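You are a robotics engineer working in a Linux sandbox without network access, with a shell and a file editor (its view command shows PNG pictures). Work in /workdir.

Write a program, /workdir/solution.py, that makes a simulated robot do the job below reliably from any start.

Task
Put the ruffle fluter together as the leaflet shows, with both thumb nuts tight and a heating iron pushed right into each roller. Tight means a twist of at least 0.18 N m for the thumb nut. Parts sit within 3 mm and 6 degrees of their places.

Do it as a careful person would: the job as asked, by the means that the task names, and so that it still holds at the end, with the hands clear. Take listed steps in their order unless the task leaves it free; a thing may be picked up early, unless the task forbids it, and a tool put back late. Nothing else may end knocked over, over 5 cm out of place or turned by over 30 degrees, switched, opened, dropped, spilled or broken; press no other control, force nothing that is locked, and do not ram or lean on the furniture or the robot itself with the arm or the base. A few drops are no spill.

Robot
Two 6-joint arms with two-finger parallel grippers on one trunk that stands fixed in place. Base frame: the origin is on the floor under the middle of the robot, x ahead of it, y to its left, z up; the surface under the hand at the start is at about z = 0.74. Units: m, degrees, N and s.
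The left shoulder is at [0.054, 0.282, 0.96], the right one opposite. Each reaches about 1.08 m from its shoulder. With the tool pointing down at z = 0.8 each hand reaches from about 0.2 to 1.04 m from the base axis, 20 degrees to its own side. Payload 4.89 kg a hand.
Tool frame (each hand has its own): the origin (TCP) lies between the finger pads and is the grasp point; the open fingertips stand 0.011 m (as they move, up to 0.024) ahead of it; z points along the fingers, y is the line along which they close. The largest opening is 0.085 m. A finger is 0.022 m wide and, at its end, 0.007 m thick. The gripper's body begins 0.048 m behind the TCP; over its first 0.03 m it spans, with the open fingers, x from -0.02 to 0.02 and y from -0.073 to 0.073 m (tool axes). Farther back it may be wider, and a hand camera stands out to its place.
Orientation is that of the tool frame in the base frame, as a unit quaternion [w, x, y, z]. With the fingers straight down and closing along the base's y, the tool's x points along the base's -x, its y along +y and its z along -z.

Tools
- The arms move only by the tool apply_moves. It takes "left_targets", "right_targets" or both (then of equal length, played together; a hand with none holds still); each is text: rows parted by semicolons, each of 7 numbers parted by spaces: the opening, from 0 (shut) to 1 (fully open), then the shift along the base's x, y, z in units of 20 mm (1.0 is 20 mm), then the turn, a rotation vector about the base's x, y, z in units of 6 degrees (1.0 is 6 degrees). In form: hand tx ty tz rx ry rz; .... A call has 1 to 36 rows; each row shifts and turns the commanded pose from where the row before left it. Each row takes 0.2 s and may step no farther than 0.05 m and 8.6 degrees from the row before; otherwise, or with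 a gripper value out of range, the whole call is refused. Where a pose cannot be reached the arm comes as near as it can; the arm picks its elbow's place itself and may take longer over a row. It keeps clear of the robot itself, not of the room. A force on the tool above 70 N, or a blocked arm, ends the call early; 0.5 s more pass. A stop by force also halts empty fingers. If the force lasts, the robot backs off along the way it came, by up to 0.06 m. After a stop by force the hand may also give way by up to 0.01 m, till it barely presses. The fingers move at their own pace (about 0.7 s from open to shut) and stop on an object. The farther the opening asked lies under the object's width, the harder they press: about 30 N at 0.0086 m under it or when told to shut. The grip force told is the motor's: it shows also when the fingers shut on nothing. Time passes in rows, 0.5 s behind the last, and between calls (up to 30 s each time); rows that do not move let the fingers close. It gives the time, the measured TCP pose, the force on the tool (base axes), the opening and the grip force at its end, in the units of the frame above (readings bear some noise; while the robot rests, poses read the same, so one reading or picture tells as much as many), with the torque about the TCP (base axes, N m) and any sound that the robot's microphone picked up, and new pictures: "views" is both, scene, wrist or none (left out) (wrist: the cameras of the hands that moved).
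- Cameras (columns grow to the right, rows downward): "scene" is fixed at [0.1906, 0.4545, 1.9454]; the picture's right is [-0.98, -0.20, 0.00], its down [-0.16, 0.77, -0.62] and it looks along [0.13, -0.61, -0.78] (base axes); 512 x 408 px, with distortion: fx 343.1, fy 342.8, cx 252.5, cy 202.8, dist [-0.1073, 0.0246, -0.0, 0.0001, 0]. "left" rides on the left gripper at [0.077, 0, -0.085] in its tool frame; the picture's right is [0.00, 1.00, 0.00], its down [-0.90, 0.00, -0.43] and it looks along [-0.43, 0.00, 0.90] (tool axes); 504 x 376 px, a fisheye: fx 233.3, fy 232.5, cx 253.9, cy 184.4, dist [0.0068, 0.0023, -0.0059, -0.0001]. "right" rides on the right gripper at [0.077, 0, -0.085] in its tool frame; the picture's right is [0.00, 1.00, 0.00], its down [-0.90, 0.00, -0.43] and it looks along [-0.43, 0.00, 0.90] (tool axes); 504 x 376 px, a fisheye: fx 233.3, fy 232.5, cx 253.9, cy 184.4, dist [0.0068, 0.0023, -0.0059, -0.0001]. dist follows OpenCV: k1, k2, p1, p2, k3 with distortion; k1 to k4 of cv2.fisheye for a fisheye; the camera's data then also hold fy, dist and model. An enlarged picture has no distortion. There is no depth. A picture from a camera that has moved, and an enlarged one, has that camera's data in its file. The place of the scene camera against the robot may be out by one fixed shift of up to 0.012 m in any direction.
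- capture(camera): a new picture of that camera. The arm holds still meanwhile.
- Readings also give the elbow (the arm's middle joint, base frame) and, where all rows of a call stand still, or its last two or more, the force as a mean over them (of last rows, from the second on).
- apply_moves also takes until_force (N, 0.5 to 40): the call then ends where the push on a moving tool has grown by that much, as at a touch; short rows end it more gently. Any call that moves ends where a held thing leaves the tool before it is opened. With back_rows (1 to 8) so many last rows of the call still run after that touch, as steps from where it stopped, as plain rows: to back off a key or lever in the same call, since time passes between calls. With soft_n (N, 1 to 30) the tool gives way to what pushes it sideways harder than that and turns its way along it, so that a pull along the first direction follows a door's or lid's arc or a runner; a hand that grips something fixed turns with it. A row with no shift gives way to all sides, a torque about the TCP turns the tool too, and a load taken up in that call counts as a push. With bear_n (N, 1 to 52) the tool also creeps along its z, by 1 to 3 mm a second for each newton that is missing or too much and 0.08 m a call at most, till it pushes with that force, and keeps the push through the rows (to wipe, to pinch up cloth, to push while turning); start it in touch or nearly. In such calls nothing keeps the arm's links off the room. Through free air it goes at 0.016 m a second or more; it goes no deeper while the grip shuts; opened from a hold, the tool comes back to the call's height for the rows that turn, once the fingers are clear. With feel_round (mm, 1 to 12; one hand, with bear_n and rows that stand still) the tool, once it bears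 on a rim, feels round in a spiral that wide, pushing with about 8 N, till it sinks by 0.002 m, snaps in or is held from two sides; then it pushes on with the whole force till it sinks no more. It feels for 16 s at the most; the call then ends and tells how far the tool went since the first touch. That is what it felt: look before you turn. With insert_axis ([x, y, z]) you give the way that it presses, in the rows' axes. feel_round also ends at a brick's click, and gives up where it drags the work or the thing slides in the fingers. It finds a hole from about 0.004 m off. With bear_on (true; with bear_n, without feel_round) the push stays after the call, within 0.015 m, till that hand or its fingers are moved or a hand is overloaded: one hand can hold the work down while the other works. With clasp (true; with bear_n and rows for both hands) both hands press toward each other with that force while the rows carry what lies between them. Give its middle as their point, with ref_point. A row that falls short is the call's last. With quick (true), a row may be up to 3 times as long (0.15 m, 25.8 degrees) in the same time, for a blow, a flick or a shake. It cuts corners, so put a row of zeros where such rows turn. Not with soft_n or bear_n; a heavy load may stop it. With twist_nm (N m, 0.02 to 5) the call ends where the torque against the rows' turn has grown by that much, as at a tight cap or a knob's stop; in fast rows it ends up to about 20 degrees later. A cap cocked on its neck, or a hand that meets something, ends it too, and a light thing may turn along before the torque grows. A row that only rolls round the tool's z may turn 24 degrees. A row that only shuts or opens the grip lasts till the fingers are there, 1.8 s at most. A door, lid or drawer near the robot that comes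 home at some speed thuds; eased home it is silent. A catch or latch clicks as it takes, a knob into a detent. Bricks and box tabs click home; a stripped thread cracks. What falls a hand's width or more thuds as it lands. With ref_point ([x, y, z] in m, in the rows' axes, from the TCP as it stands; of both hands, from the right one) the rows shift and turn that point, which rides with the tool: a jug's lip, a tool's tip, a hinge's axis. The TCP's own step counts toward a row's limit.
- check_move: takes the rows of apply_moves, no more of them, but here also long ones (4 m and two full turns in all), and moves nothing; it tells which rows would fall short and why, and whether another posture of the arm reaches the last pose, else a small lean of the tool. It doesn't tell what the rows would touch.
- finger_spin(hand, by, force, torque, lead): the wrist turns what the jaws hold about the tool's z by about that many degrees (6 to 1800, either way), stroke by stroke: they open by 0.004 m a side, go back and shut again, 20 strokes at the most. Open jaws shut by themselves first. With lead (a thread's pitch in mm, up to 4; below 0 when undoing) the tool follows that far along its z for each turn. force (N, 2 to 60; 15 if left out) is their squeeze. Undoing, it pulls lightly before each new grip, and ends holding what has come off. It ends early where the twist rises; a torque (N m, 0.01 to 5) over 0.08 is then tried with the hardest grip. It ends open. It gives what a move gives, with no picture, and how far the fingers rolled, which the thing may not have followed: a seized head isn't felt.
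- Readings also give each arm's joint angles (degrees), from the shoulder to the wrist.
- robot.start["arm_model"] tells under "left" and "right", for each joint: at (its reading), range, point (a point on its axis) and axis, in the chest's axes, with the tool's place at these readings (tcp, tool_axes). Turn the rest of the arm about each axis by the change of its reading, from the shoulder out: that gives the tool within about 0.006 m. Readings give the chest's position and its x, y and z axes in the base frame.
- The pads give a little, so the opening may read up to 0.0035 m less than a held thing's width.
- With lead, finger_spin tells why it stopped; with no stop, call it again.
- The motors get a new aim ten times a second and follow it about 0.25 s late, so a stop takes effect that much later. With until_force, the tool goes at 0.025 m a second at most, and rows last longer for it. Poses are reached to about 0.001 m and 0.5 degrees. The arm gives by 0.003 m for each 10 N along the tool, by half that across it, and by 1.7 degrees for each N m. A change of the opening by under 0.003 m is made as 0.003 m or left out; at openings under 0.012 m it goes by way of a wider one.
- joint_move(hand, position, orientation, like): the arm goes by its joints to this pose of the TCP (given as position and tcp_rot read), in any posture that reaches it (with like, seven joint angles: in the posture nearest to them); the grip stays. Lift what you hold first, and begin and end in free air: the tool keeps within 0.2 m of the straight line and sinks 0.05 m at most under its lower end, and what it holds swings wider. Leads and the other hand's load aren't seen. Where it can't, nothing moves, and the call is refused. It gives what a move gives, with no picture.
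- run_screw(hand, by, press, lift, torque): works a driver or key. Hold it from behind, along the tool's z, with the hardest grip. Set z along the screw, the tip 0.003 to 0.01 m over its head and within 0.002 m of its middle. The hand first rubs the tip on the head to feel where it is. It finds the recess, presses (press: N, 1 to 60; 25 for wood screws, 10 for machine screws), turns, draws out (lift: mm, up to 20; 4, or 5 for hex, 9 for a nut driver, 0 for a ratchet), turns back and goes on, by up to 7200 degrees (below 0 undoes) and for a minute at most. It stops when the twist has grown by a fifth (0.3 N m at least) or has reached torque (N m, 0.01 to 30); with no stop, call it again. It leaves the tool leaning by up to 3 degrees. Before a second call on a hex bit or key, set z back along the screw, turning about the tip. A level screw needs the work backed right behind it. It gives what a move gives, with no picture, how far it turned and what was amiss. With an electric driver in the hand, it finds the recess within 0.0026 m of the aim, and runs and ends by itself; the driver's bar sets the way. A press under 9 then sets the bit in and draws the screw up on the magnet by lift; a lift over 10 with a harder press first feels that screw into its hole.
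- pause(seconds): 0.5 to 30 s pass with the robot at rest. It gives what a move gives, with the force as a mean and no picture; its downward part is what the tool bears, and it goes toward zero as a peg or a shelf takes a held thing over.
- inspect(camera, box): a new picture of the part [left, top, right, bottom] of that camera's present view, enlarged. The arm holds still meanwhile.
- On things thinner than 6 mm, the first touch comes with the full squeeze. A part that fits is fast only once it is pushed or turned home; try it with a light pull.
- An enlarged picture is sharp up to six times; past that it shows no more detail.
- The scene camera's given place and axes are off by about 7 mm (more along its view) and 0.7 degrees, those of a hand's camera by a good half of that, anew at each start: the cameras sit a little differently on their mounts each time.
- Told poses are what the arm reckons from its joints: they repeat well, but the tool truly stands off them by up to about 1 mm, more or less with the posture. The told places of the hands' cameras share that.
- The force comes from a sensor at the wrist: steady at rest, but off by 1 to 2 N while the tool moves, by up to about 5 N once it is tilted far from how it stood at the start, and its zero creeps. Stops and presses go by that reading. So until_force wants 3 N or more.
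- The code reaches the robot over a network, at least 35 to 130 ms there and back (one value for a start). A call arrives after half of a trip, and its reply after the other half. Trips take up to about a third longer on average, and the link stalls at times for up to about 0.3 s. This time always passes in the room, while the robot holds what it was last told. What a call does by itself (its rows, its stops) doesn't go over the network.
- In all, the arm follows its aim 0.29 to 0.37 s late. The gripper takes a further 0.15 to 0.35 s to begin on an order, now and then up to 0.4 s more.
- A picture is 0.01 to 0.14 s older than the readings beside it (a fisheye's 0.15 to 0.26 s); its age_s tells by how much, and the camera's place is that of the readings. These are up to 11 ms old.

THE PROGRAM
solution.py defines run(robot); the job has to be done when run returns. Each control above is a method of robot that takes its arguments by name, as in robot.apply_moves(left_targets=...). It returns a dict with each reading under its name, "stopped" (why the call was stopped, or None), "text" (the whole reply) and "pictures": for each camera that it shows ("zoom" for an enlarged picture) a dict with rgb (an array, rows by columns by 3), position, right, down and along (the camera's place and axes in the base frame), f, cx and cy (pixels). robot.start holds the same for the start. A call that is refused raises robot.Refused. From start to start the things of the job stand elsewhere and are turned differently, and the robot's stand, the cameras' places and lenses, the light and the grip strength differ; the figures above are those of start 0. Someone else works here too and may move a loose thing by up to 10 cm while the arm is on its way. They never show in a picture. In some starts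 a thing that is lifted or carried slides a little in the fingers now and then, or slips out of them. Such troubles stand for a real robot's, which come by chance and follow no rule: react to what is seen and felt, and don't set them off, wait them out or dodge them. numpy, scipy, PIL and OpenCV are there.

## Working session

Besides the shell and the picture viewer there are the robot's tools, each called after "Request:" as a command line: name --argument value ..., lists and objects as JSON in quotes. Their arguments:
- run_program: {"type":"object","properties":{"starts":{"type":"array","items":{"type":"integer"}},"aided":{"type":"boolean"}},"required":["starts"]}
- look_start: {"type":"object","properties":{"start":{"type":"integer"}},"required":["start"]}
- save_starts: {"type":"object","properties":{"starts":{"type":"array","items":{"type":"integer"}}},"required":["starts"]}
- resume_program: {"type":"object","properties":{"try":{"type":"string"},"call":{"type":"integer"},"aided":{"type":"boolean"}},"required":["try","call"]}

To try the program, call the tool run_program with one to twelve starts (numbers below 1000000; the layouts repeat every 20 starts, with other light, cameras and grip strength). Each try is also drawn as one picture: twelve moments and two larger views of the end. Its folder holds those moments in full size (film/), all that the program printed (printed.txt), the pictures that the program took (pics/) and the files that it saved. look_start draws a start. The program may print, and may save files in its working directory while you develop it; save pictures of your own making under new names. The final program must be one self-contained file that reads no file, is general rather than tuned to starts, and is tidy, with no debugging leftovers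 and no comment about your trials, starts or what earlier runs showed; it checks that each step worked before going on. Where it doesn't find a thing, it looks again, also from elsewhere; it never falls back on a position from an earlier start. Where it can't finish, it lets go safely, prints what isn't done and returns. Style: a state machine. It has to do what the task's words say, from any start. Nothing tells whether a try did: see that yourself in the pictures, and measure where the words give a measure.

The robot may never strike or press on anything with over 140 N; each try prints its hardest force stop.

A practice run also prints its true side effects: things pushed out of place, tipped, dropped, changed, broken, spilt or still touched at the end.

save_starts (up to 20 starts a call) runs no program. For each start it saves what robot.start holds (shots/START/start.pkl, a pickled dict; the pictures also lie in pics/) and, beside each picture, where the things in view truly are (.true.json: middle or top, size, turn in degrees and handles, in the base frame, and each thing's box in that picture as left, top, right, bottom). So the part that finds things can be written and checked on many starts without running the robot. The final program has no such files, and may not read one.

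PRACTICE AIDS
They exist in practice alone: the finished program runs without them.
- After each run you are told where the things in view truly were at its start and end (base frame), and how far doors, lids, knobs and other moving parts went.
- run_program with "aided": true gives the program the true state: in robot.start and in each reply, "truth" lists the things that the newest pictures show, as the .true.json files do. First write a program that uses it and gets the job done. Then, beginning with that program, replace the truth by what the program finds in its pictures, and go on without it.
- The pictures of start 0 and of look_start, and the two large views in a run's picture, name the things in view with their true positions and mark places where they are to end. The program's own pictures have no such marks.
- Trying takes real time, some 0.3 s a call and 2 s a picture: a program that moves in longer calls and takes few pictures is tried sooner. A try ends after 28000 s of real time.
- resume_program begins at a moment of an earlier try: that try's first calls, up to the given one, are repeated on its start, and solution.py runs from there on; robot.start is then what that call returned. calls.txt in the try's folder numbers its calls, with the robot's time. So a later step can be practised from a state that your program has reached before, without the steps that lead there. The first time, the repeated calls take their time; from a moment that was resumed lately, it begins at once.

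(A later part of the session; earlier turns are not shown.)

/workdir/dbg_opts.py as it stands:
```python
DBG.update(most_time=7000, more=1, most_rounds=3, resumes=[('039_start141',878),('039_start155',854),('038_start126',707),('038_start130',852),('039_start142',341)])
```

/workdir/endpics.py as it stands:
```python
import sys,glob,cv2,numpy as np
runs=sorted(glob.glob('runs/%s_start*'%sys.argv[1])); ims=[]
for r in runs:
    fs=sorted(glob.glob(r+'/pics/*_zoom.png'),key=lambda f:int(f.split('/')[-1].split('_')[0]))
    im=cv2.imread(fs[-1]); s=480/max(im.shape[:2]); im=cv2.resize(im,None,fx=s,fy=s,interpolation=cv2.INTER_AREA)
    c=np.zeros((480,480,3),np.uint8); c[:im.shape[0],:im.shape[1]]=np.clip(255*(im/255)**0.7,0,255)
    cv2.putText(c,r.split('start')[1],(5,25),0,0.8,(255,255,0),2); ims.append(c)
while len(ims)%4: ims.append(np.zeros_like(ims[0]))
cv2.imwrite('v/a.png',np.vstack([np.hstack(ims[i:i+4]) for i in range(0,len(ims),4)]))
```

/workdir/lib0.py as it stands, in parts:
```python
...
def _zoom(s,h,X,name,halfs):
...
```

View /workdir/v/a.png

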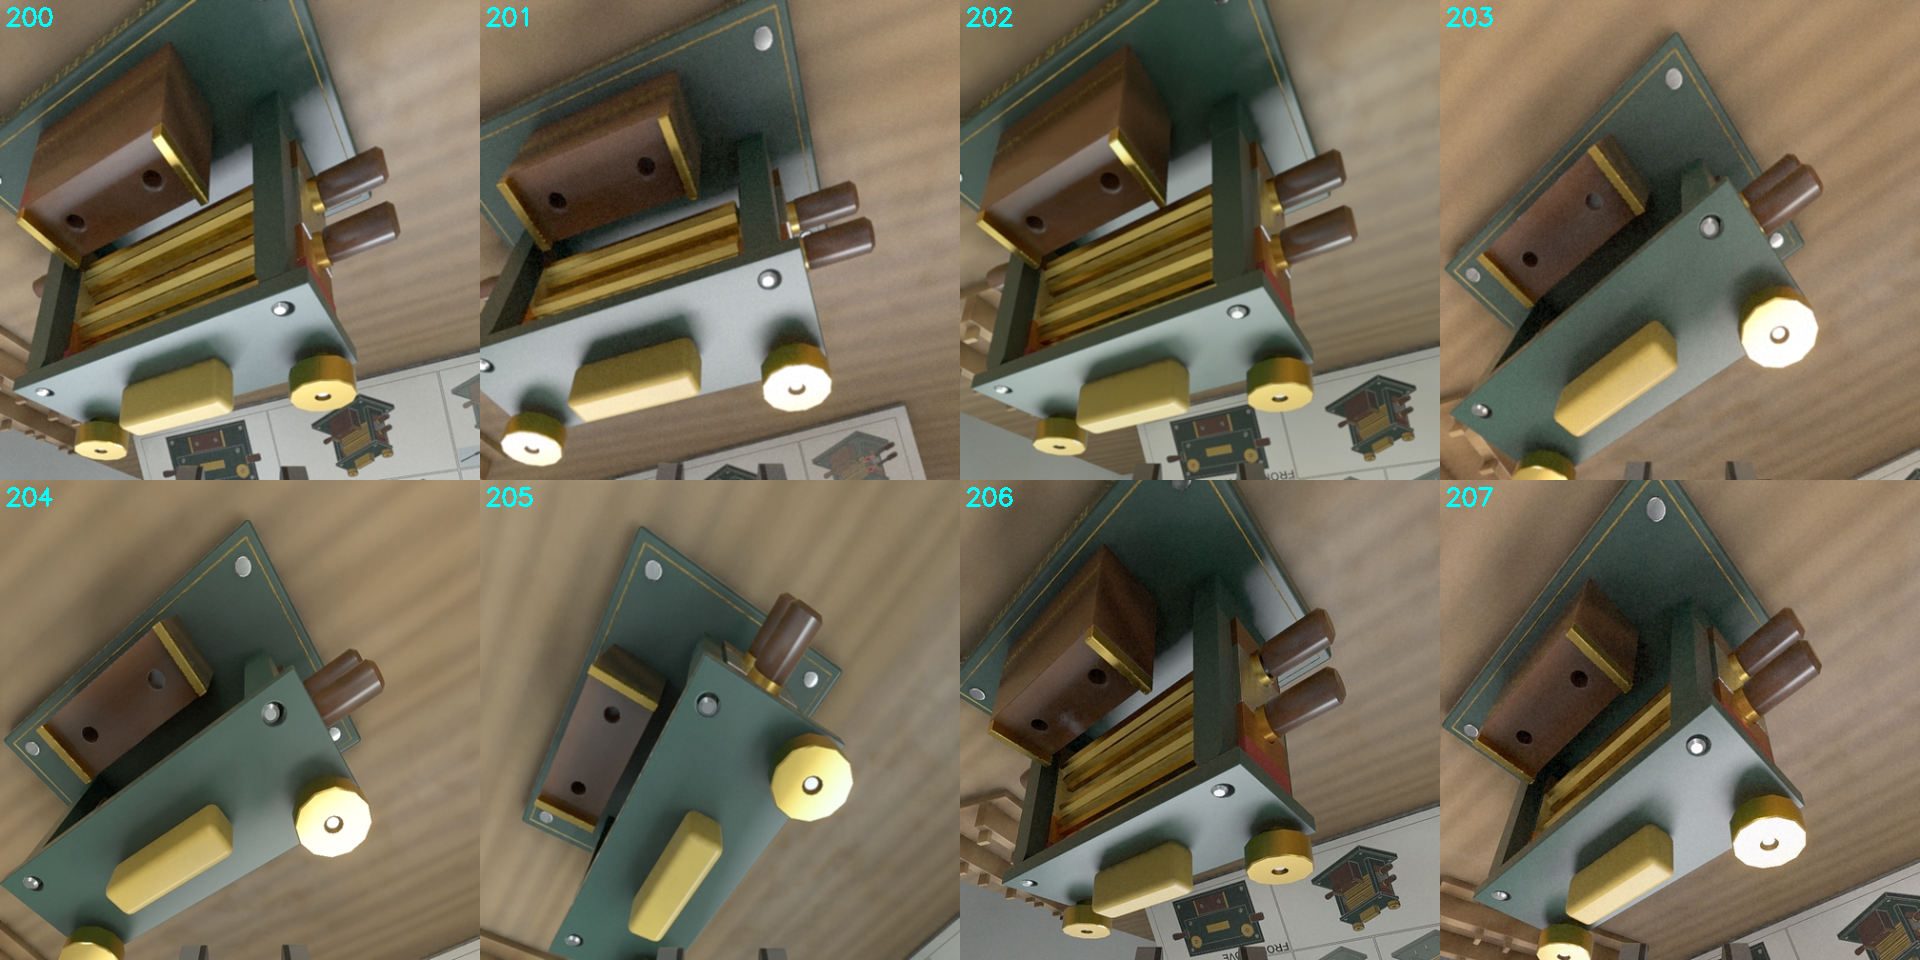

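```bash
cd /workdir && python3 - <<'E'
import cv2,numpy as np
ims=[]
for n in (766,767,777,792,793,803):
    im=cv2.imread(f'runs/044_start204/pics/{n}_zoom.png'); s=400/max(im.shape[:2]); im=cv2.resize(im,None,fx=s,fy=s,interpolation=cv2.INTER_AREA)
    c=np.zeros((400,400,3),np.uint8); c[:im.shape[0],:im.shape[1]]=np.clip(255*(im/255)**0.6,0,255); cv2.putText(c,str(n),(5,25),0,0.8,(255,255,0),2); ims.append(c)
cv2.imwrite('v/a.png',np.vstack([np.hstack(ims[:3]),np.hstack(ims[3:])]))
E
```

```text
(no output)
```

View /workdir/v/a.png

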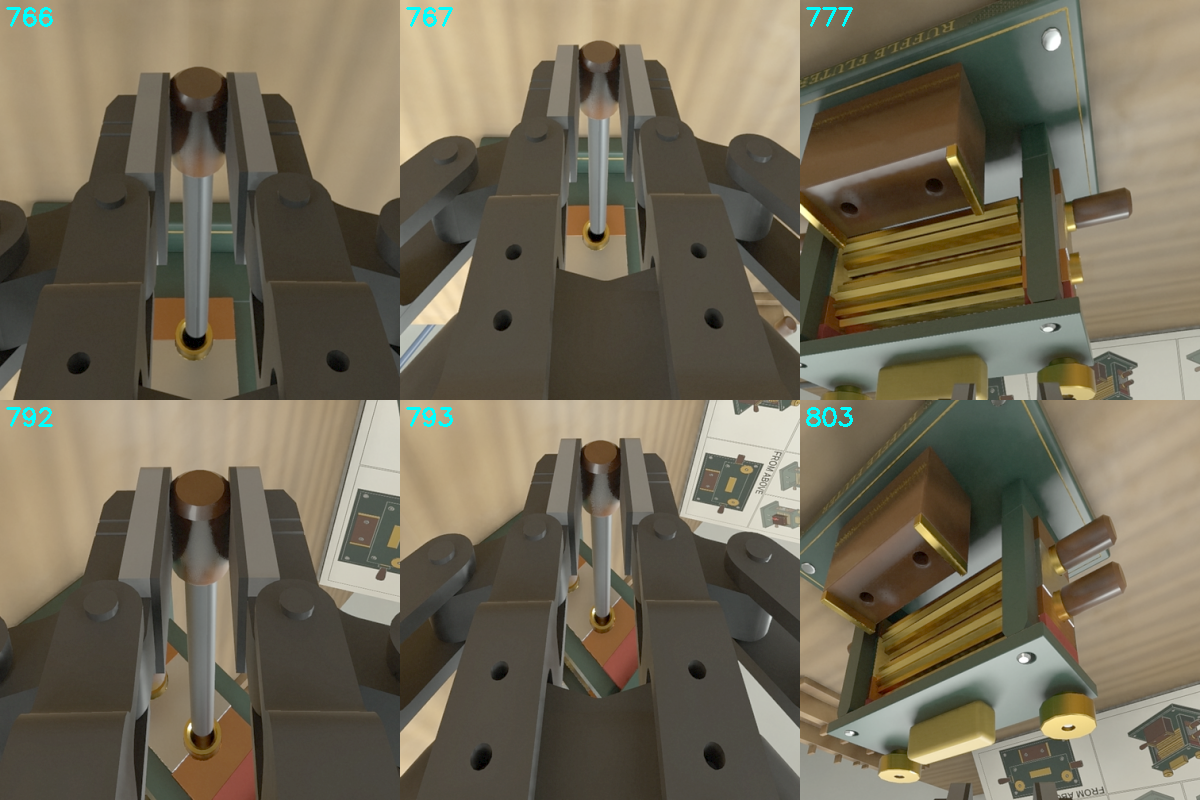

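Request:
run_program --starts '[208,209,210,211,212,213,214,215]'

```text
start 208: the program ran to its end; ended at 1872 s after 719 calls; force stops 0; side effects: none; picture: runs/045_start208/film.png
truly, at the start (base frame, m): half bearing middle [0.727, 0.143, 0.748], turned 121.0 degrees; half bearing middle [0.645, 0.22, 0.748], turned -97.0 degrees; double bearing middle [0.578, 0.011, 0.755], turned 17.0 degrees; rubber buffer middle [0.999, 0.3, 0.747], turned -43.0 degrees; half bearing middle [0.698, 0.271, 0.748], turned 18.0 degrees; half bearing middle [0.546, 0.114, 0.748], turned -81.0 degrees; double bearing middle [0.723, 0.4, 0.755], turned 175.0 degrees; rubber buffer middle [0.832, 0.14, 0.747], turned -17.0 degrees; crank roller middle [0.602, -0.16, 0.755], turned 80.0 degrees; plain roller middle [0.842, -0.177, 0.784], turned -105.0 degrees; heating iron middle [0.897, -0.177, 0.774], turned -105.0 degrees; heating iron middle [0.941, -0.189, 0.774], turned -105.0 degrees; fluter yoke middle [0.918, 0.19, 0.753], turned 78.0 degrees; feed block middle [0.842, 0.048, 0.767], turned 125.0 degrees; thumb nut middle [0.9, -0.031, 0.748], turned 4.0 degrees; thumb nut middle [0.825, -0.06, 0.748], turned 46.0 degrees
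truly, at the end (base frame, m): half bearing middle [0.75, 0.088, 0.782], turned -90.0 degrees; half bearing middle [0.75, 0.088, 0.828], turned -90.0 degrees; double bearing middle [0.75, 0.088, 0.805], turned 90.0 degrees; rubber buffer middle [0.75, -0.028, 0.842], turned -90.0 degrees; half bearing middle [0.75, -0.028, 0.782], turned -90.0 degrees; half bearing middle [0.75, -0.028, 0.828], turned -90.0 degrees; double bearing middle [0.75, -0.028, 0.805], turned 90.0 degrees; rubber buffer middle [0.75, 0.088, 0.842], turned 90.0 degrees; crank roller middle [0.75, 0.01, 0.779], turned -90.0 degrees; plain roller middle [0.75, 0.029, 0.819], turned -90.0 degrees; heating iron middle [0.75, 0.064, 0.789], turned -90.0 degrees; heating iron middle [0.75, 0.064, 0.819], turned -90.0 degrees; fluter yoke middle [0.751, 0.031, 0.863], turned -90.0 degrees; feed block middle [0.705, 0.031, 0.779], turned -90.0 degrees; thumb nut middle [0.769, -0.028, 0.864], turned 138.0 degrees; thumb nut middle [0.769, 0.088, 0.864], turned -14.0 degrees
PICK: the half bearing is not where it was seen
PICK: the right hand was stopped: stopped in row 4 (right hand): the held thing left the tool; the commanded pose is now the measured one
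The fluter is put together.

start 209: the program ran to its end; ended at 2197 s after 1018 calls; force stops 0; side effects: none; picture: runs/045_start209/film.png
truly, at the start (base frame, m): half bearing middle [0.602, 0.05, 0.748], turned -64.0 degrees; half bearing middle [0.541, 0.173, 0.748], turned -73.0 degrees; double bearing middle [0.792, 0.086, 0.755], turned 50.0 degrees; rubber buffer middle [0.484, 0.399, 0.747], turned -90.0 degrees; half bearing middle [0.838, 0.355, 0.748], turned 44.0 degrees; half bearing middle [0.673, 0.154, 0.748], turned -120.0 degrees; double bearing middle [0.794, 0.406, 0.755], turned -45.0 degrees; rubber buffer middle [0.504, 0.045, 0.747], turned -5.0 degrees; crank roller middle [0.512, -0.132, 0.755], turned 169.0 degrees; plain roller middle [0.763, -0.206, 0.784], turned -68.0 degrees; heating iron middle [0.806, -0.172, 0.774], turned -68.0 degrees; heating iron middle [0.847, -0.155, 0.774], turned -68.0 degrees; fluter yoke middle [0.804, 0.219, 0.753], turned 164.0 degrees; feed block middle [0.576, -0.023, 0.767], turned -76.0 degrees; thumb nut middle [0.866, 0.108, 0.748], turned -59.0 degrees; thumb nut middle [0.826, 0.005, 0.748], turned -149.0 degrees
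truly, at the end (base frame, m): half bearing middle [0.7, 0.088, 0.782], turned -90.0 degrees; half bearing middle [0.7, -0.028, 0.782], turned 90.0 degrees; double bearing middle [0.7, -0.028, 0.805], turned 90.0 degrees; rubber buffer middle [0.7, -0.028, 0.842], turned -90.0 degrees; half bearing middle [0.7, -0.028, 0.828], turned -90.0 degrees; half bearing middle [0.7, 0.088, 0.828], turned 90.0 degrees; double bearing middle [0.7, 0.088, 0.805], turned -90.0 degrees; rubber buffer middle [0.7, 0.088, 0.842], turned -90.0 degrees; crank roller middle [0.699, 0.01, 0.779], turned -90.0 degrees; plain roller middle [0.7, 0.029, 0.819], turned 90.0 degrees; heating iron middle [0.7, 0.064, 0.819], turned -90.0 degrees; heating iron middle [0.7, 0.064, 0.789], turned -90.0 degrees; fluter yoke middle [0.701, 0.031, 0.863], turned -90.0 degrees; feed block middle [0.655, 0.03, 0.779], turned -90.0 degrees; thumb nut middle [0.719, 0.088, 0.864], turned -39.0 degrees; thumb nut middle [0.719, -0.028, 0.864], turned 128.0 degrees
CARRY: the left hand was stopped: stopped in row 3 (left hand): the held thing left the tool; the commanded pose is now the measured one
PICK: the half bearing is not where it was seen
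CARRY: the right hand was stopped: stopped in row 7 (right hand): the held thing left the tool; the commanded pose is now the measured one
The fluter is put together.

start 210: the program ran to its end; ended at 1830 s after 783 calls; force stops 0; side effects: none; picture: runs/045_start210/film.png
truly, at the start (base frame, m): half bearing middle [0.783, 0.088, 0.748], turned -169.0 degrees; half bearing middle [0.478, 0.179, 0.748], turned -111.0 degrees; double bearing middle [0.413, 0.285, 0.755], turned -51.0 degrees; rubber buffer middle [0.759, 0.388, 0.747], turned 12.0 degrees; half bearing middle [0.517, 0.119, 0.748], turned 86.0 degrees; half bearing middle [0.465, 0.085, 0.748], turned -81.0 degrees; double bearing middle [0.844, 0.223, 0.755], turned -173.0 degrees; rubber buffer middle [0.495, 0.302, 0.747], turned 30.0 degrees; crank roller middle [0.668, -0.099, 0.755], turned 5.0 degrees; plain roller middle [0.643, -0.249, 0.784], turned -87.0 degrees; heating iron middle [0.695, -0.231, 0.774], turned -87.0 degrees; heating iron middle [0.74, -0.229, 0.774], turned -87.0 degrees; fluter yoke middle [0.691, 0.219, 0.753], turned -97.0 degrees; feed block middle [0.796, 0.151, 0.767], turned -165.0 degrees; thumb nut middle [0.728, 0.052, 0.748], turned -45.0 degrees; thumb nut middle [0.804, -0.039, 0.748], turned -19.0 degrees
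truly, at the end (base frame, m): half bearing middle [0.65, -0.028, 0.782], turned -90.0 degrees; half bearing middle [0.65, -0.028, 0.828], turned -90.0 degrees; double bearing middle [0.65, 0.088, 0.805], turned 90.0 degrees; rubber buffer middle [0.65, 0.088, 0.842], turned 90.0 degrees; half bearing middle [0.65, 0.088, 0.782], turned 90.0 degrees; half bearing middle [0.65, 0.088, 0.828], turned 90.0 degrees; double bearing middle [0.65, -0.028, 0.805], turned 90.0 degrees; rubber buffer middle [0.65, -0.028, 0.842], turned 90.0 degrees; crank roller middle [0.649, 0.009, 0.779], turned -90.0 degrees; plain roller middle [0.65, 0.029, 0.819], turned 90.0 degrees; heating iron middle [0.65, 0.064, 0.819], turned -90.0 degrees; heating iron middle [0.65, 0.064, 0.789], turned -90.0 degrees; fluter yoke middle [0.651, 0.031, 0.863], turned 90.0 degrees; feed block middle [0.605, 0.03, 0.779], turned -89.0 degrees; thumb nut middle [0.669, -0.028, 0.864], turned 79.0 degrees; thumb nut middle [0.669, 0.088, 0.864], turned -154.0 degrees
PICK: the rubber buffer is not where it was seen
The fluter is put together.

start 211: the program ran to its end; ended at 1660 s after 732 calls; force stops 0; side effects: none; picture: runs/045_start211/film.png
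truly, at the start (base frame, m): half bearing middle [0.698, 0.143, 0.748], turned -180.0 degrees; half bearing middle [0.563, 0.083, 0.748], turned -104.0 degrees; double bearing middle [0.719, 0.204, 0.755], turned -142.0 degrees; rubber buffer middle [0.554, -0.073, 0.747], turned -153.0 degrees; half bearing middle [0.678, 0.261, 0.748], turned 99.0 degrees; half bearing middle [0.632, 0.057, 0.748], turned -113.0 degrees; double bearing middle [0.66, -0.032, 0.755], turned 96.0 degrees; rubber buffer middle [0.795, 0.266, 0.747], turned 69.0 degrees; crank roller middle [0.711, -0.353, 0.755], turned -87.0 degrees; plain roller middle [0.836, -0.314, 0.784], turned -89.0 degrees; heating iron middle [0.889, -0.298, 0.774], turned -89.0 degrees; heating iron middle [0.934, -0.297, 0.774], turned -89.0 degrees; fluter yoke middle [0.849, 0.145, 0.753], turned 36.0 degrees; feed block middle [0.609, -0.268, 0.767], turned 83.0 degrees; thumb nut middle [0.823, -0.132, 0.748], turned -118.0 degrees; thumb nut middle [0.855, -0.187, 0.748], turned -25.0 degrees
truly, at the end (base frame, m): half bearing middle [0.75, -0.062, 0.782], turned 90.0 degrees; half bearing middle [0.75, -0.062, 0.828], turned -90.0 degrees; double bearing middle [0.75, -0.062, 0.805], turned -90.0 degrees; rubber buffer middle [0.75, -0.178, 0.842], turned 90.0 degrees; half bearing middle [0.75, -0.178, 0.782], turned 90.0 degrees; half bearing middle [0.75, -0.178, 0.828], turned 90.0 degrees; double bearing middle [0.75, -0.178, 0.805], turned 90.0 degrees; rubber buffer middle [0.75, -0.062, 0.842], turned 90.0 degrees; crank roller middle [0.75, -0.14, 0.779], turned -90.0 degrees; plain roller middle [0.75, -0.121, 0.819], turned -90.0 degrees; heating iron middle [0.75, -0.086,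 0.789], turned -90.0 degrees; heating iron middle [0.75, -0.086, 0.819], turned -90.0 degrees; fluter yoke middle [0.75, -0.119, 0.863], turned -90.0 degrees; feed block middle [0.705, -0.12, 0.779], turned 90.0 degrees; thumb nut middle [0.769, -0.178, 0.864], turned 3.0 degrees; thumb nut middle [0.769, -0.062, 0.864], turned -1.0 degrees
The fluter is put together.

start 212: the program ran to its end; ended at 1731 s after 823 calls; force stops 0; side effects: none; picture: runs/045_start212/film.png
truly, at the start (base frame, m): half bearing middle [0.751, 0.23, 0.748], turned 99.0 degrees; half bearing middle [0.569, 0.245, 0.748], turned -103.0 degrees; double bearing middle [0.783, 0.172, 0.755], turned -178.0 degrees; rubber buffer middle [0.838, 0.125, 0.747], turned -69.0 degrees; half bearing middle [0.559, 0.076, 0.748], turned 52.0 degrees; half bearing middle [0.504, 0.052, 0.748], turned -89.0 degrees; double bearing middle [0.598, 0.389, 0.755], turned 60.0 degrees; rubber buffer middle [0.516, 0.277, 0.747], turned 67.0 degrees; crank roller middle [0.714, -0.211, 0.774], turned -97.0 degrees; plain roller middle [0.776, -0.198, 0.784], turned -97.0 degrees; heating iron middle [0.83, -0.19, 0.774], turned -97.0 degrees; heating iron middle [0.875, -0.195, 0.774], turned -97.0 degrees; fluter yoke middle [0.876, 0.262, 0.753], turned -80.0 degrees; feed block middle [0.786, -0.06, 0.767], turned 115.0 degrees; thumb nut middle [0.848, -0.056, 0.748], turned 136.0 degrees; roller rest middle [0.791, -0.2, 0.76], turned -97.0 degrees
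truly, at the end (base frame, m): half bearing middle [0.7, -0.028, 0.782], turned 90.0 degrees; half bearing middle [0.7, 0.088, 0.828], turned -90.0 degrees; double bearing middle [0.7, -0.028, 0.805], turned 90.0 degrees; rubber buffer middle [0.7, -0.028, 0.842], turned 90.0 degrees; half bearing middle [0.7, 0.088, 0.782], turned 90.0 degrees; half bearing middle [0.7, -0.028, 0.828], turned 90.0 degrees; double bearing middle [0.7, 0.088, 0.805], turned -90.0 degrees; rubber buffer middle [0.7, 0.088, 0.842], turned 90.0 degrees; crank roller middle [0.699, 0.01, 0.779], turned -90.0 degrees; plain roller middle [0.7, 0.029, 0.819], turned -90.0 degrees; heating iron middle [0.699, 0.064, 0.789], turned -90.0 degrees; heating iron middle [0.7, 0.064, 0.819], turned -90.0 degrees; fluter yoke middle [0.701, 0.031, 0.863], turned -90.0 degrees; feed block middle [0.654, 0.03, 0.779], turned -90.0 degrees; thumb nut middle [0.719, -0.028, 0.864], turned 150.0 degrees; thumb nut middle [0.719, 0.088, 0.864], turned -7.0 degrees
PICK: the rubber buffer is not where it was seen
The fluter is put together.

start 213: the program ran to its end; ended at 1699 s after 666 calls; force stops 0; side effects: none; picture: runs/045_start213/film.png
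truly, at the start (base frame, m): half bearing middle [0.61, 0.285, 0.748], turned 72.0 degrees; half bearing middle [0.593, 0.027, 0.748], turned -66.0 degrees; double bearing middle [0.832, 0.124, 0.755], turned -46.0 degrees; rubber buffer middle [0.682, 0.217, 0.747], turned -134.0 degrees; half bearing middle [0.746, 0.256, 0.748], turned -124.0 degrees; half bearing middle [0.677, 0.054, 0.748], turned -118.0 degrees; double bearing middle [0.497, 0.064, 0.755], turned 135.0 degrees; rubber buffer middle [0.931, 0.29, 0.747], turned -26.0 degrees; crank roller middle [0.538, -0.174, 0.755], turned -29.0 degrees; plain roller middle [0.837, -0.281, 0.784], turned -95.0 degrees; heating iron middle [0.891, -0.271, 0.774], turned -95.0 degrees; heating iron middle [0.935, -0.275, 0.774], turned -95.0 degrees; fluter yoke middle [0.755, 0.14, 0.753], turned -80.0 degrees; feed block middle [0.88, -0.022, 0.767], turned 172.0 degrees; thumb nut middle [0.831, -0.137, 0.748], turned 145.0 degrees; thumb nut middle [0.902, -0.1, 0.748], turned -2.0 degrees
truly, at the end (base frame, m): half bearing middle [0.75, -0.128, 0.782], turned -90.0 degrees; half bearing middle [0.75, -0.012, 0.828], turned 90.0 degrees; double bearing middle [0.75, -0.128, 0.805], turned -90.0 degrees; rubber buffer middle [0.75, -0.012, 0.842], turned -90.0 degrees; half bearing middle [0.75, -0.012, 0.782], turned -90.0 degrees; half bearing middle [0.75, -0.128, 0.828], turned -90.0 degrees; double bearing middle [0.75, -0.012, 0.805], turned 90.0 degrees; rubber buffer middle [0.75, -0.128, 0.842], turned -90.0 degrees; crank roller middle [0.75, -0.091, 0.779], turned -90.0 degrees; plain roller middle [0.75, -0.071, 0.819], turned -90.0 degrees; heating iron middle [0.75, -0.036, 0.789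], turned -90.0 degrees; heating iron middle [0.75, -0.036, 0.819], turned -90.0 degrees; fluter yoke middle [0.751, -0.069, 0.863], turned 90.0 degrees; feed block middle [0.705, -0.07, 0.779], turned 90.0 degrees; thumb nut middle [0.769, -0.012, 0.864], turned 28.0 degrees; thumb nut middle [0.769, -0.128, 0.864], turned 139.0 degrees
CARRY: the left hand was stopped: stopped in row 9 (left hand): the held thing left the tool; the commanded pose is now the measured one
PICK: the feed block is not where it was seen
The fluter is put together.

start 214: the program ran to its end; ended at 1980 s after 934 calls; force stops 0; side effects: none; picture: runs/045_start214/film.png
truly, at the start (base frame, m): half bearing middle [0.928, 0.235, 0.748], turned -95.0 degrees; half bearing middle [0.691, 0.194, 0.748], turned -79.0 degrees; double bearing middle [0.864, -0.012, 0.755], turned -44.0 degrees; rubber buffer middle [0.486, 0.136, 0.747], turned 18.0 degrees; half bearing middle [0.7, 0.124, 0.748], turned -93.0 degrees; half bearing middle [0.696, 0.039, 0.748], turned -61.0 degrees; double bearing middle [0.763, 0.064, 0.755], turned -97.0 degrees; rubber buffer middle [0.851, -0.175, 0.747], turned -34.0 degrees; crank roller middle [0.628, -0.302, 0.755], turned -137.0 degrees; plain roller middle [0.828, -0.303, 0.784], turned -93.0 degrees; heating iron middle [0.882, -0.291, 0.774], turned -93.0 degrees; heating iron middle [0.927, -0.294, 0.774], turned -93.0 degrees; fluter yoke middle [0.889, 0.128, 0.753], turned -177.0 degrees; feed block middle [0.825, 0.248, 0.767], turned -142.0 degrees; thumb nut middle [0.943, -0.125, 0.748], turned 10.0 degrees; thumb nut middle [0.874, -0.107, 0.748], turned -71.0 degrees
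truly, at the end (base frame, m): half bearing middle [0.75, -0.012, 0.782], turned -90.0 degrees; half bearing middle [0.75, -0.012, 0.828], turned -90.0 degrees; double bearing middle [0.75, -0.012, 0.805], turned -90.0 degrees; rubber buffer middle [0.75, -0.012, 0.842], turned 90.0 degrees; half bearing middle [0.75, -0.128, 0.782], turned 90.0 degrees; half bearing middle [0.75, -0.128, 0.828], turned 90.0 degrees; double bearing middle [0.75, -0.128, 0.805], turned 90.0 degrees; rubber buffer middle [0.75, -0.128, 0.842], turned 90.0 degrees; crank roller middle [0.75, -0.091, 0.779], turned -90.0 degrees; plain roller middle [0.75, -0.071, 0.819], turned -90.0 degrees; heating iron middle [0.75, -0.035, 0.789], turned -90.0 degrees; heating iron middle [0.75, -0.036, 0.819], turned -90.0 degrees; fluter yoke middle [0.751, -0.069, 0.863], turned 90.0 degrees; feed block middle [0.705, -0.07, 0.779], turned -90.0 degrees; thumb nut middle [0.769, -0.128, 0.864], turned 135.0 degrees; thumb nut middle [0.769, -0.012, 0.864], turned 31.0 degrees
The fluter is put together.

start 215: the program ran to its end; ended at 1614 s after 637 calls; force stops 0; side effects: none; picture: runs/045_start215/film.png
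truly, at the start (base frame, m): half bearing middle [0.484, 0.014, 0.748], turned -138.0 degrees; half bearing middle [0.59, -0.039, 0.748], turned -83.0 degrees; double bearing middle [0.75, 0.023, 0.755], turned 156.0 degrees; rubber buffer middle [0.595, -0.099, 0.747], turned 138.0 degrees; half bearing middle [0.662, 0.06, 0.748], turned 175.0 degrees; half bearing middle [0.604, 0.0, 0.748], turned -92.0 degrees; double bearing middle [0.681, -0.003, 0.755], turned 112.0 degrees; rubber buffer middle [0.599, 0.159, 0.747], turned 39.0 degrees; crank roller middle [0.499, -0.173, 0.755], turned 99.0 degrees; plain roller middle [0.792, -0.322, 0.784], turned -72.0 degrees; heating iron middle [0.837, -0.291, 0.774], turned -72.0 degrees; heating iron middle [0.88, -0.277, 0.774], turned -72.0 degrees; fluter yoke middle [0.853, 0.128, 0.753], turned -115.0 degrees; feed block middle [0.837, -0.014, 0.767], turned -115.0 degrees; thumb nut middle [0.847, -0.097, 0.748], turned -63.0 degrees; thumb nut middle [0.83, -0.157, 0.748], turned -100.0 degrees
truly, at the end (base frame, m): half bearing middle [0.7, -0.062, 0.782], turned 90.0 degrees; half bearing middle [0.7, -0.062, 0.828], turned -91.0 degrees; double bearing middle [0.7, -0.062, 0.805], turned -90.0 degrees; rubber buffer middle [0.7, -0.178, 0.842], turned 90.0 degrees; half bearing middle [0.7, -0.178, 0.782], turned 90.0 degrees; half bearing middle [0.7, -0.178, 0.828], turned -90.0 degrees; double bearing middle [0.7, -0.178, 0.805], turned -90.0 degrees; rubber buffer middle [0.7, -0.062, 0.842], turned 90.0 degrees; crank roller middle [0.7, -0.14, 0.779], turned -90.0 degrees; plain roller middle [0.7, -0.121, 0.819], turned 90.0 degrees; heating iron middle [0.7, -0.086, 0.819], turned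 -90.0 degrees; heating iron middle [0.7, -0.086, 0.789], turned -90.0 degrees; fluter yoke middle [0.701, -0.119, 0.863], turned 90.0 degrees; feed block middle [0.655, -0.119, 0.779], turned -90.0 degrees; thumb nut middle [0.719, -0.062, 0.864], turned 64.0 degrees; thumb nut middle [0.719, -0.178, 0.864], turned 39.0 degrees
PICK: the half bearing is not where it was seen
The fluter is put together.
```

```bash
cd /workdir && python3 endpics.py 045; grep -n "nut_test" -A40 dbg.py | head -90
```

```text
163:def nut_test(job, spy):
164-    sc = job.scene
165-    for step in [s for s in sc.steps if s.screwed]:
166-        thing = sc.fitted[step]; plan = job.planner.plan(thing, [step]); arm = plan.arm
167-        tool = thing.pose @ plan.grip.tool; arm.asked = plan.opening
168-        job.hands.travel(arm, tool @ shift(z=-HOVER)); arm.feel(tool, 6); arm.trim(tool); arm.rest(); z = arm.twist; arm.set_opening(0); out = []
169-        for k in range(4):
170-            arm.play([swung(arm.pose, arm.pose[:3, 3], Z, -6)]); out.append(round(arm.twist - z, 2))
171-        print('nut test', step.name, *out)
172-        arm.set_opening(plan.opening); arm.go(moved(arm.pose, 0.04 * Z), step=0.015)
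173-    for arm in job.hands.arms: job.hands.park(arm)
174-def run(robot):
175-    t0 = time.time(); spy = Spy(robot)
176-    if DBG.get('resumes'):
177-        clock = robot.start['clock']; import re
178-        for run_, call_ in DBG['resumes']:
179-            t = float(re.search(rf'CHOOSE call {call_} view \d+ t ([\d.]+)', open(f'/workdir/runs/{run_}/log.txt').read())[1])
180-            if abs(t - clock) < 3: DBG['resume'] = f'/workdir/runs/{run_}/snap/{call_}.pkl'
181-    if DBG['resume']:
182-        first = pickle.load(open(DBG.get('start') or os.path.dirname(DBG['resume']) + '/../start.pkl', 'rb'))
183-        spy.start = {**first, **robot.start, 'pictures': first['pictures']}
184-    pickle.dump(spy.start, open('start.pkl', 'wb'))
185-    job = Job(spy); job.run()
186:    if DBG.get('nut_test') and not job.scene.undone: nut_test(job, spy)
187-    print('calls', spy.calls, 'views', len(VIEWS), 'clock', spy.clock, 'real', round(time.time() - t0), 'cpu', round(time.process_time()), 'MB', resource.getrusage(resource.RUSAGE_SELF).ru_maxrss >> 10)
```

View /workdir/v/a.png

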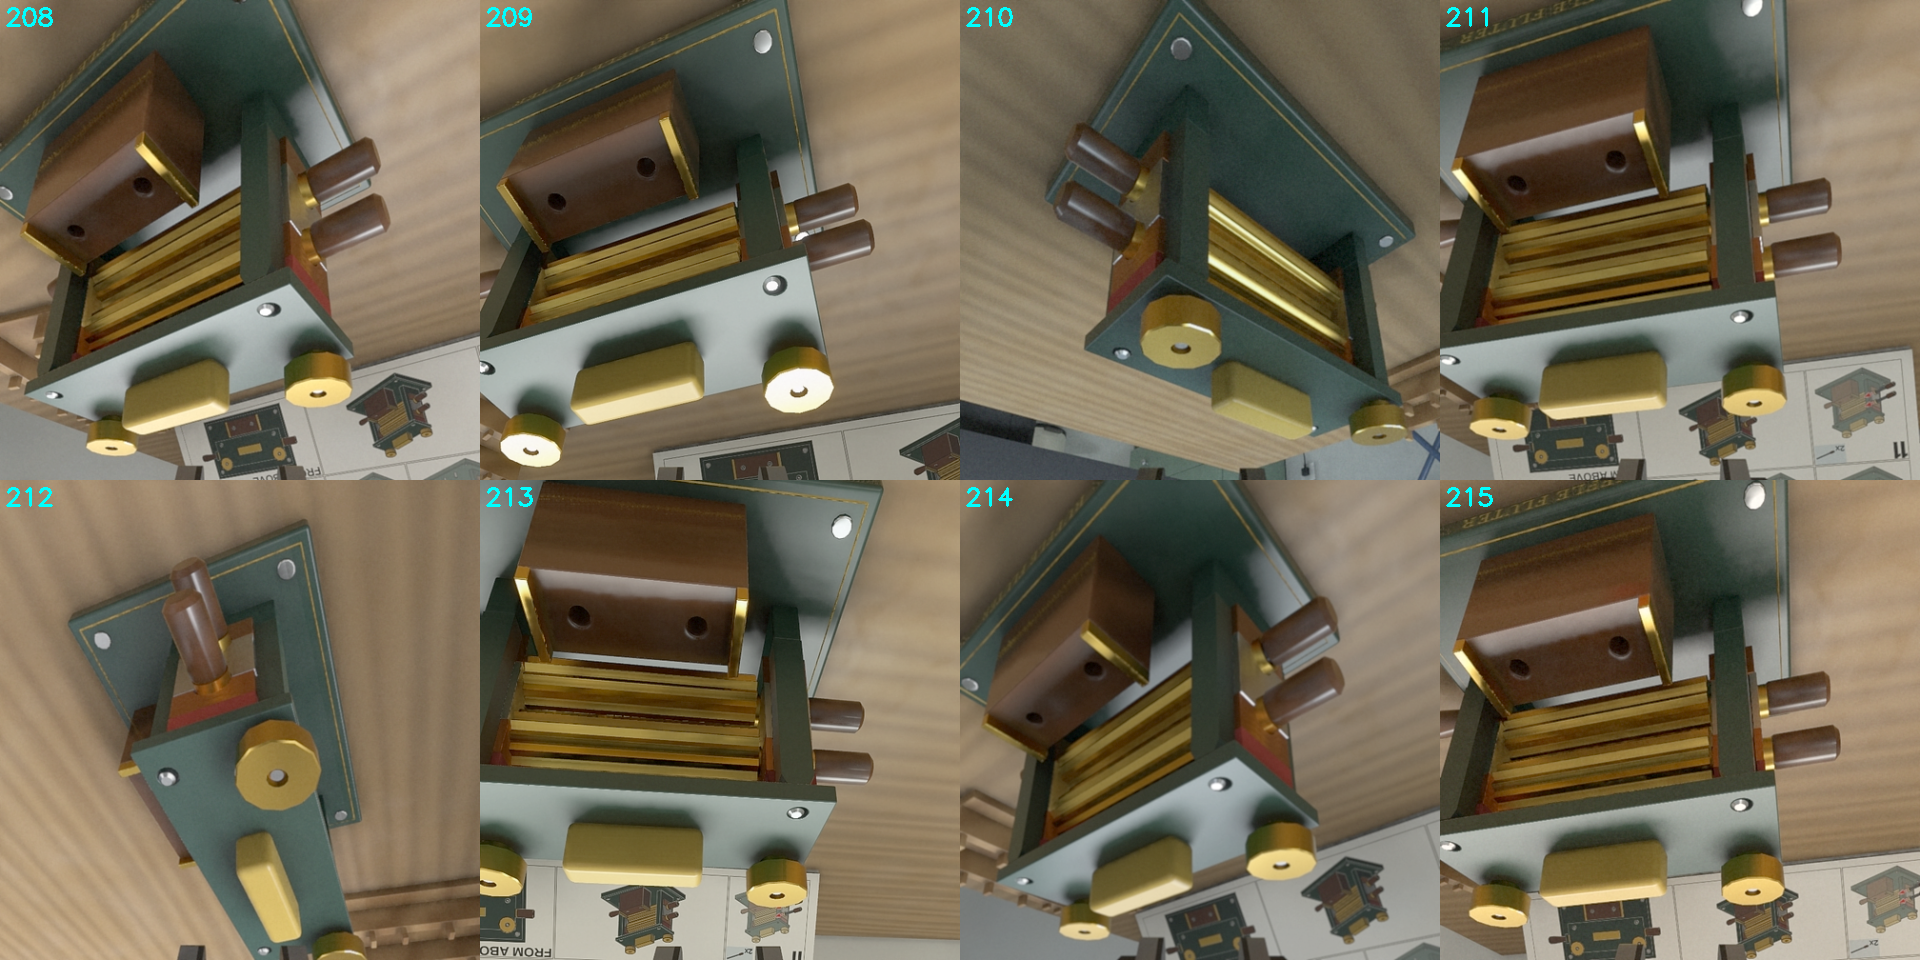

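```bash
cd /workdir; grep -rh "nut test" runs/*/printed.txt runs/*/log.txt 2>/dev/null | sort -u | head -20; cat truth.py | head -30; sed -n 1,60p dbg.py | cut -c1-220
```

```text
nut test left thumb nut -0.02 0.22 0.33 0.27
nut test left thumb nut 0.09 0.01 0.14 0.22
nut test left thumb nut 0.15 0.08 0.07 0.22
nut test left thumb nut 0.16 0.16 0.1 0.0
nut test left thumb nut 0.23 0.5 0.38 0.27
nut test left thumb nut [(np.float64(-0.5), 0.06), (np.float64(-1.5), 0.08), (np.float64(-2.2), 0.07), (np.float64(-3.3), 0.07), (np.float64(-4.1), 0.04), (np.float64(-5.0), 0.08), (np.float64(-5.9), 0.06), (np.float64(-6.8), 0.08)]
nut test left thumb nut [(np.float64(-0.5), 0.09), (np.float64(-1.4), 0.11), (np.float64(-2.2), 0.09), (np.float64(-3.3), 0.09), (np.float64(-4.2), 0.09), (np.float64(-5.2), 0.07), (np.float64(-6.0), 0.04), (np.float64(-7.0), 0.05)]
nut test left thumb nut [(np.float64(-0.7), 0.07), (np.float64(-1.7), 0.08), (np.float64(-2.5), 0.07), (np.float64(-3.3), 0.08), (np.float64(-4.3), 0.09), (np.float64(-5.5), 0.11), (np.float64(-6.3), 0.1), (np.float64(-7.2), 0.1)]
nut test left thumb nut [(np.float64(-0.7), 0.09), (np.float64(-1.6), 0.12), (np.float64(-2.5), 0.11), (np.float64(-3.3), 0.1), (np.float64(-4.3), 0.08), (np.float64(-5.2), 0.08), (np.float64(-6.1), 0.09), (np.float64(-7.0), 0.11)]
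nut test left thumb nut [(np.float64(-0.8), 0.09), (np.float64(-1.9), 0.1), (np.float64(-2.7), 0.1), (np.float64(-3.6), 0.1), (np.float64(-4.4), 0.11), (np.float64(-5.3), 0.1), (np.float64(-6.2), 0.1), (np.float64(-7.1), 0.1)]
nut test left thumb nut [(np.float64(-1.1), 0.05), (np.float64(-1.8), 0.06), (np.float64(-2.7), 0.05), (np.float64(-3.6), 0.06), (np.float64(-4.4), 0.05), (np.float64(-5.3), 0.07), (np.float64(-6.2), 0.06), (np.float64(-7.1), 0.06)]
nut test right thumb nut 0.02 0.17 0.24 0.33
nut test right thumb nut 0.04 0.12 0.31 0.27
nut test right thumb nut 0.06 -0.03 0.21 0.23
nut test right thumb nut 0.31 0.24 0.2 0.13
nut test right thumb nut 0.35 0.28 0.27 0.14
nut test right thumb nut [(np.float64(-0.2), 0.06), (np.float64(-1.2), 0.06), (np.float64(-2.0), 0.06), (np.float64(-2.9), 0.07), (np.float64(-3.9), 0.1), (np.float64(-4.9), 0.07), (np.float64(-5.7), 0.06), (np.float64(-6.5), 0.07)]
nut test right thumb nut [(np.float64(-0.4), 0.09), (np.float64(-1.3), 0.09), (np.float64(-2.4), 0.11), (np.float64(-3.2), 0.11), (np.float64(-4.2), 0.11), (np.float64(-5.1), 0.11), (np.float64(-5.9), 0.09), (np.float64(-6.9), 0.1)]
nut test right thumb nut [(np.float64(-0.8), 0.03), (np.float64(-1.7), 0.04), (np.float64(-2.7), 0.05), (np.float64(-3.5), 0.07), (np.float64(-4.4), 0.05), (np.float64(-5.1), 0.06), (np.float64(-6.0), 0.05), (np.float64(-7.0), 0.05)]
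nut test right thumb nut [(np.float64(-0.8), 0.07), (np.float64(-1.6), 0.05), (np.float64(-2.5), 0.05), (np.float64(-3.8), 0.06), (np.float64(-4.6), 0.03), (np.float64(-5.6), 0.02), (np.float64(-6.5), 0.01), (np.float64(-7.3), 0.02)]
import json,glob
def truth(s):
    out={}
    for c in ['scene','right','left']:
        for t in json.load(open(f'shots/{s}/pics/000_{c}.true.json'))['things']:
            out[(t['name'],tuple(t['centre']))]=t
    return sorted(out.values(),key=lambda t:t['name'])
if __name__=='__main__':
    import collections
    by=collections.defaultdict(list)
    for s in range(20):
        T=truth(s)
        print(s,len(T))
        for t in T: by[t['name']].append((s,t))
    for n,l in by.items():
        import numpy as np
        C=np.array([t['centre'] for s,t in l])
        print(n,len(l),C.min(0),C.max(0),set(tuple(t['size']) for s,t in l),collections.Counter(t['tilt'] for s,t in l), set(k for s,t in l for k in t))
    for n in ['crank roller','plain roller','heating iron','feed block','fluter yoke']:
        for s,t in by[n]: print(n,s,t['centre'],t['yaw'],t['tilt'])
# ---- development harness (not part of the final program)
import pickle, time, os, resource
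DBG = dict(stop_after=None, resume=None)
exec(open('/workdir/dbg_opts.py').read())
class Spy:
    def __init__(s, robot): s.robot, s.calls, s.clock, s.grip, s.crank = robot, 0, 0, 0, None
    def __getattr__(s, k):
        f = getattr(s.robot, k)
        if not callable(f) or k == 'Refused': return f
        def call(**a):
            r = f(**a); s.calls += 1
            if 'clock' in r: s.clock = r['clock']
            if 'left_force' in r: s.last = r; g = max(r['left_grasp_force'], r['right_grasp_force']); s.grip = g if g > 5 else s.grip
            if 'truth' in r and r['truth'] and 'truths' in s.__dict__: s.truths.update({(t['name'], *t['centre']): t for t in r['truth']})
            for t in r.get('truth') or ():
                if t['name'] == 'crank roller': s.crank = t.get('tilt', 0)
            if r.get('stopped') or k == 'finger_spin':
                side = a.get('hand') or ('left' if 'left_targets' in a else 'right')
                log('   stop', s.calls, side, r[side + '_position'], r.get('stopped'), (r['fingers rolled'], r['strokes']) if k == 'finger_spin' else '')
            return r
        return call
LOG = []
def log(*a):
    with open('log.txt', 'a') as f: f.write(' '.join(str(x) for x in a) + '\n')
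def r1(v, k=1): return np.round(np.asarray(v, float), k).tolist()
def show(p): v = untwist(p); return r1(np.r_[v[:3] / MM, np.degrees(v[3:])])
SHAPES = {id(k.shape): k.name for k in (FRAME, RACK, HALF, DOUBLE, BUFFER, CRANK, PLAIN, YOKE, NUT, FEED, IRON, CRANK_ARM)}
SHAPES.update({id(g.shape): k.name for k in (IRON, HALF, DOUBLE, BUFFER) for g in k.grips})
def name_of(shape):
    return SHAPES.get(id(shape)) or next(('gripper', o) for o in range(88) if gripper_shape(o, True) is shape)
_look = Arm.look
VIEWS = []
def look(self, point, radius):
    v = _look(self, point, radius); v.n = len(VIEWS); v.call = self.robot.calls; v.fits = []; v.state = STATE[0]; v.side = self.side; v.tool = self.pose
    VIEWS.append(v); return v
Arm.look = look
_fits_from = fits_from
def fits_from(views, shape, starts, *a, **k):
    fits = _fits_from(views, shape, starts, *a, **k); fit = best(fits)
    for v in views:
        if hasattr(v, 'fits'): v.fits.append((name_of(shape), fit.pose, fit.share, starts[0], [(name_of(s), p) for s, p in v.hiders]))
    if STATE[0] not in ('survey', 'seek'): log('   fit', views[0].n, name_of(shape), 'share', round(fit.share, 2), 'merit', round(fit.merit), 'vs start', r1(k.get('axes', np.eye(3)).T @ (carry(fit.pose, shape.middle) - c
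    return fits
SAVED = [0]
def flush(final=False):
    os.makedirs('views', exist_ok=True)
    for v in VIEWS[SAVED[0]:]:
        pickle.dump(dict(jpg=cv2.imencode('.png', v.rgb.astype(np.uint8))[1] if DBG.get('png') else cv2.imencode('.jpg', v.rgb.astype(np.uint8), [1, 97, cv2.IMWRITE_JPEG_SAMPLING_FACTOR, cv2.IMWRITE_JPEG_SAMPLING_FACTOR_
                         fits=v.fits, state=v.state, side=v.side, tool=v.tool, gripper=name_of(v.gripper[0]), call=v.call), open(f'views/{v.n:03d}.pkl', 'wb'))
    for k in range(SAVED[0], len(VIEWS)): VIEWS[k] = None
    SAVED[0] = len(VIEWS)
FAILED = set(); STATE = ['']; LOST = ['']; N0 = []; R0 = {}
def snapshot(job):
    sc = job.scene
    th = lambda t: t and (t.kind.name, t.pose, t.quality)
    return dict(frame=th(sc.frame), rack=th(sc.rack), loose=[th(t) for t in sc.loose], fitted={s.name: th(t) for s, t in sc.fitted.items()},
                ground=sc.ground and sc.ground.__dict__, workplace=sc.workplace, sights=[(a.sight.mount, a.sight.table_colour, a.told_camera, a.asked) for a in job.hands.arms], offsets=[a.sight.offset for a in job.hands.
def restore(job, d):
    K = {k.name: k for k in (FRAME, RACK, HALF, DOUBLE, BUFFER, CRANK, PLAIN, YOKE, NUT, FEED, IRON)}
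    th = lambda t: t and Thing(K[t[0]], t[1], t[2]); sc = job.scene
```

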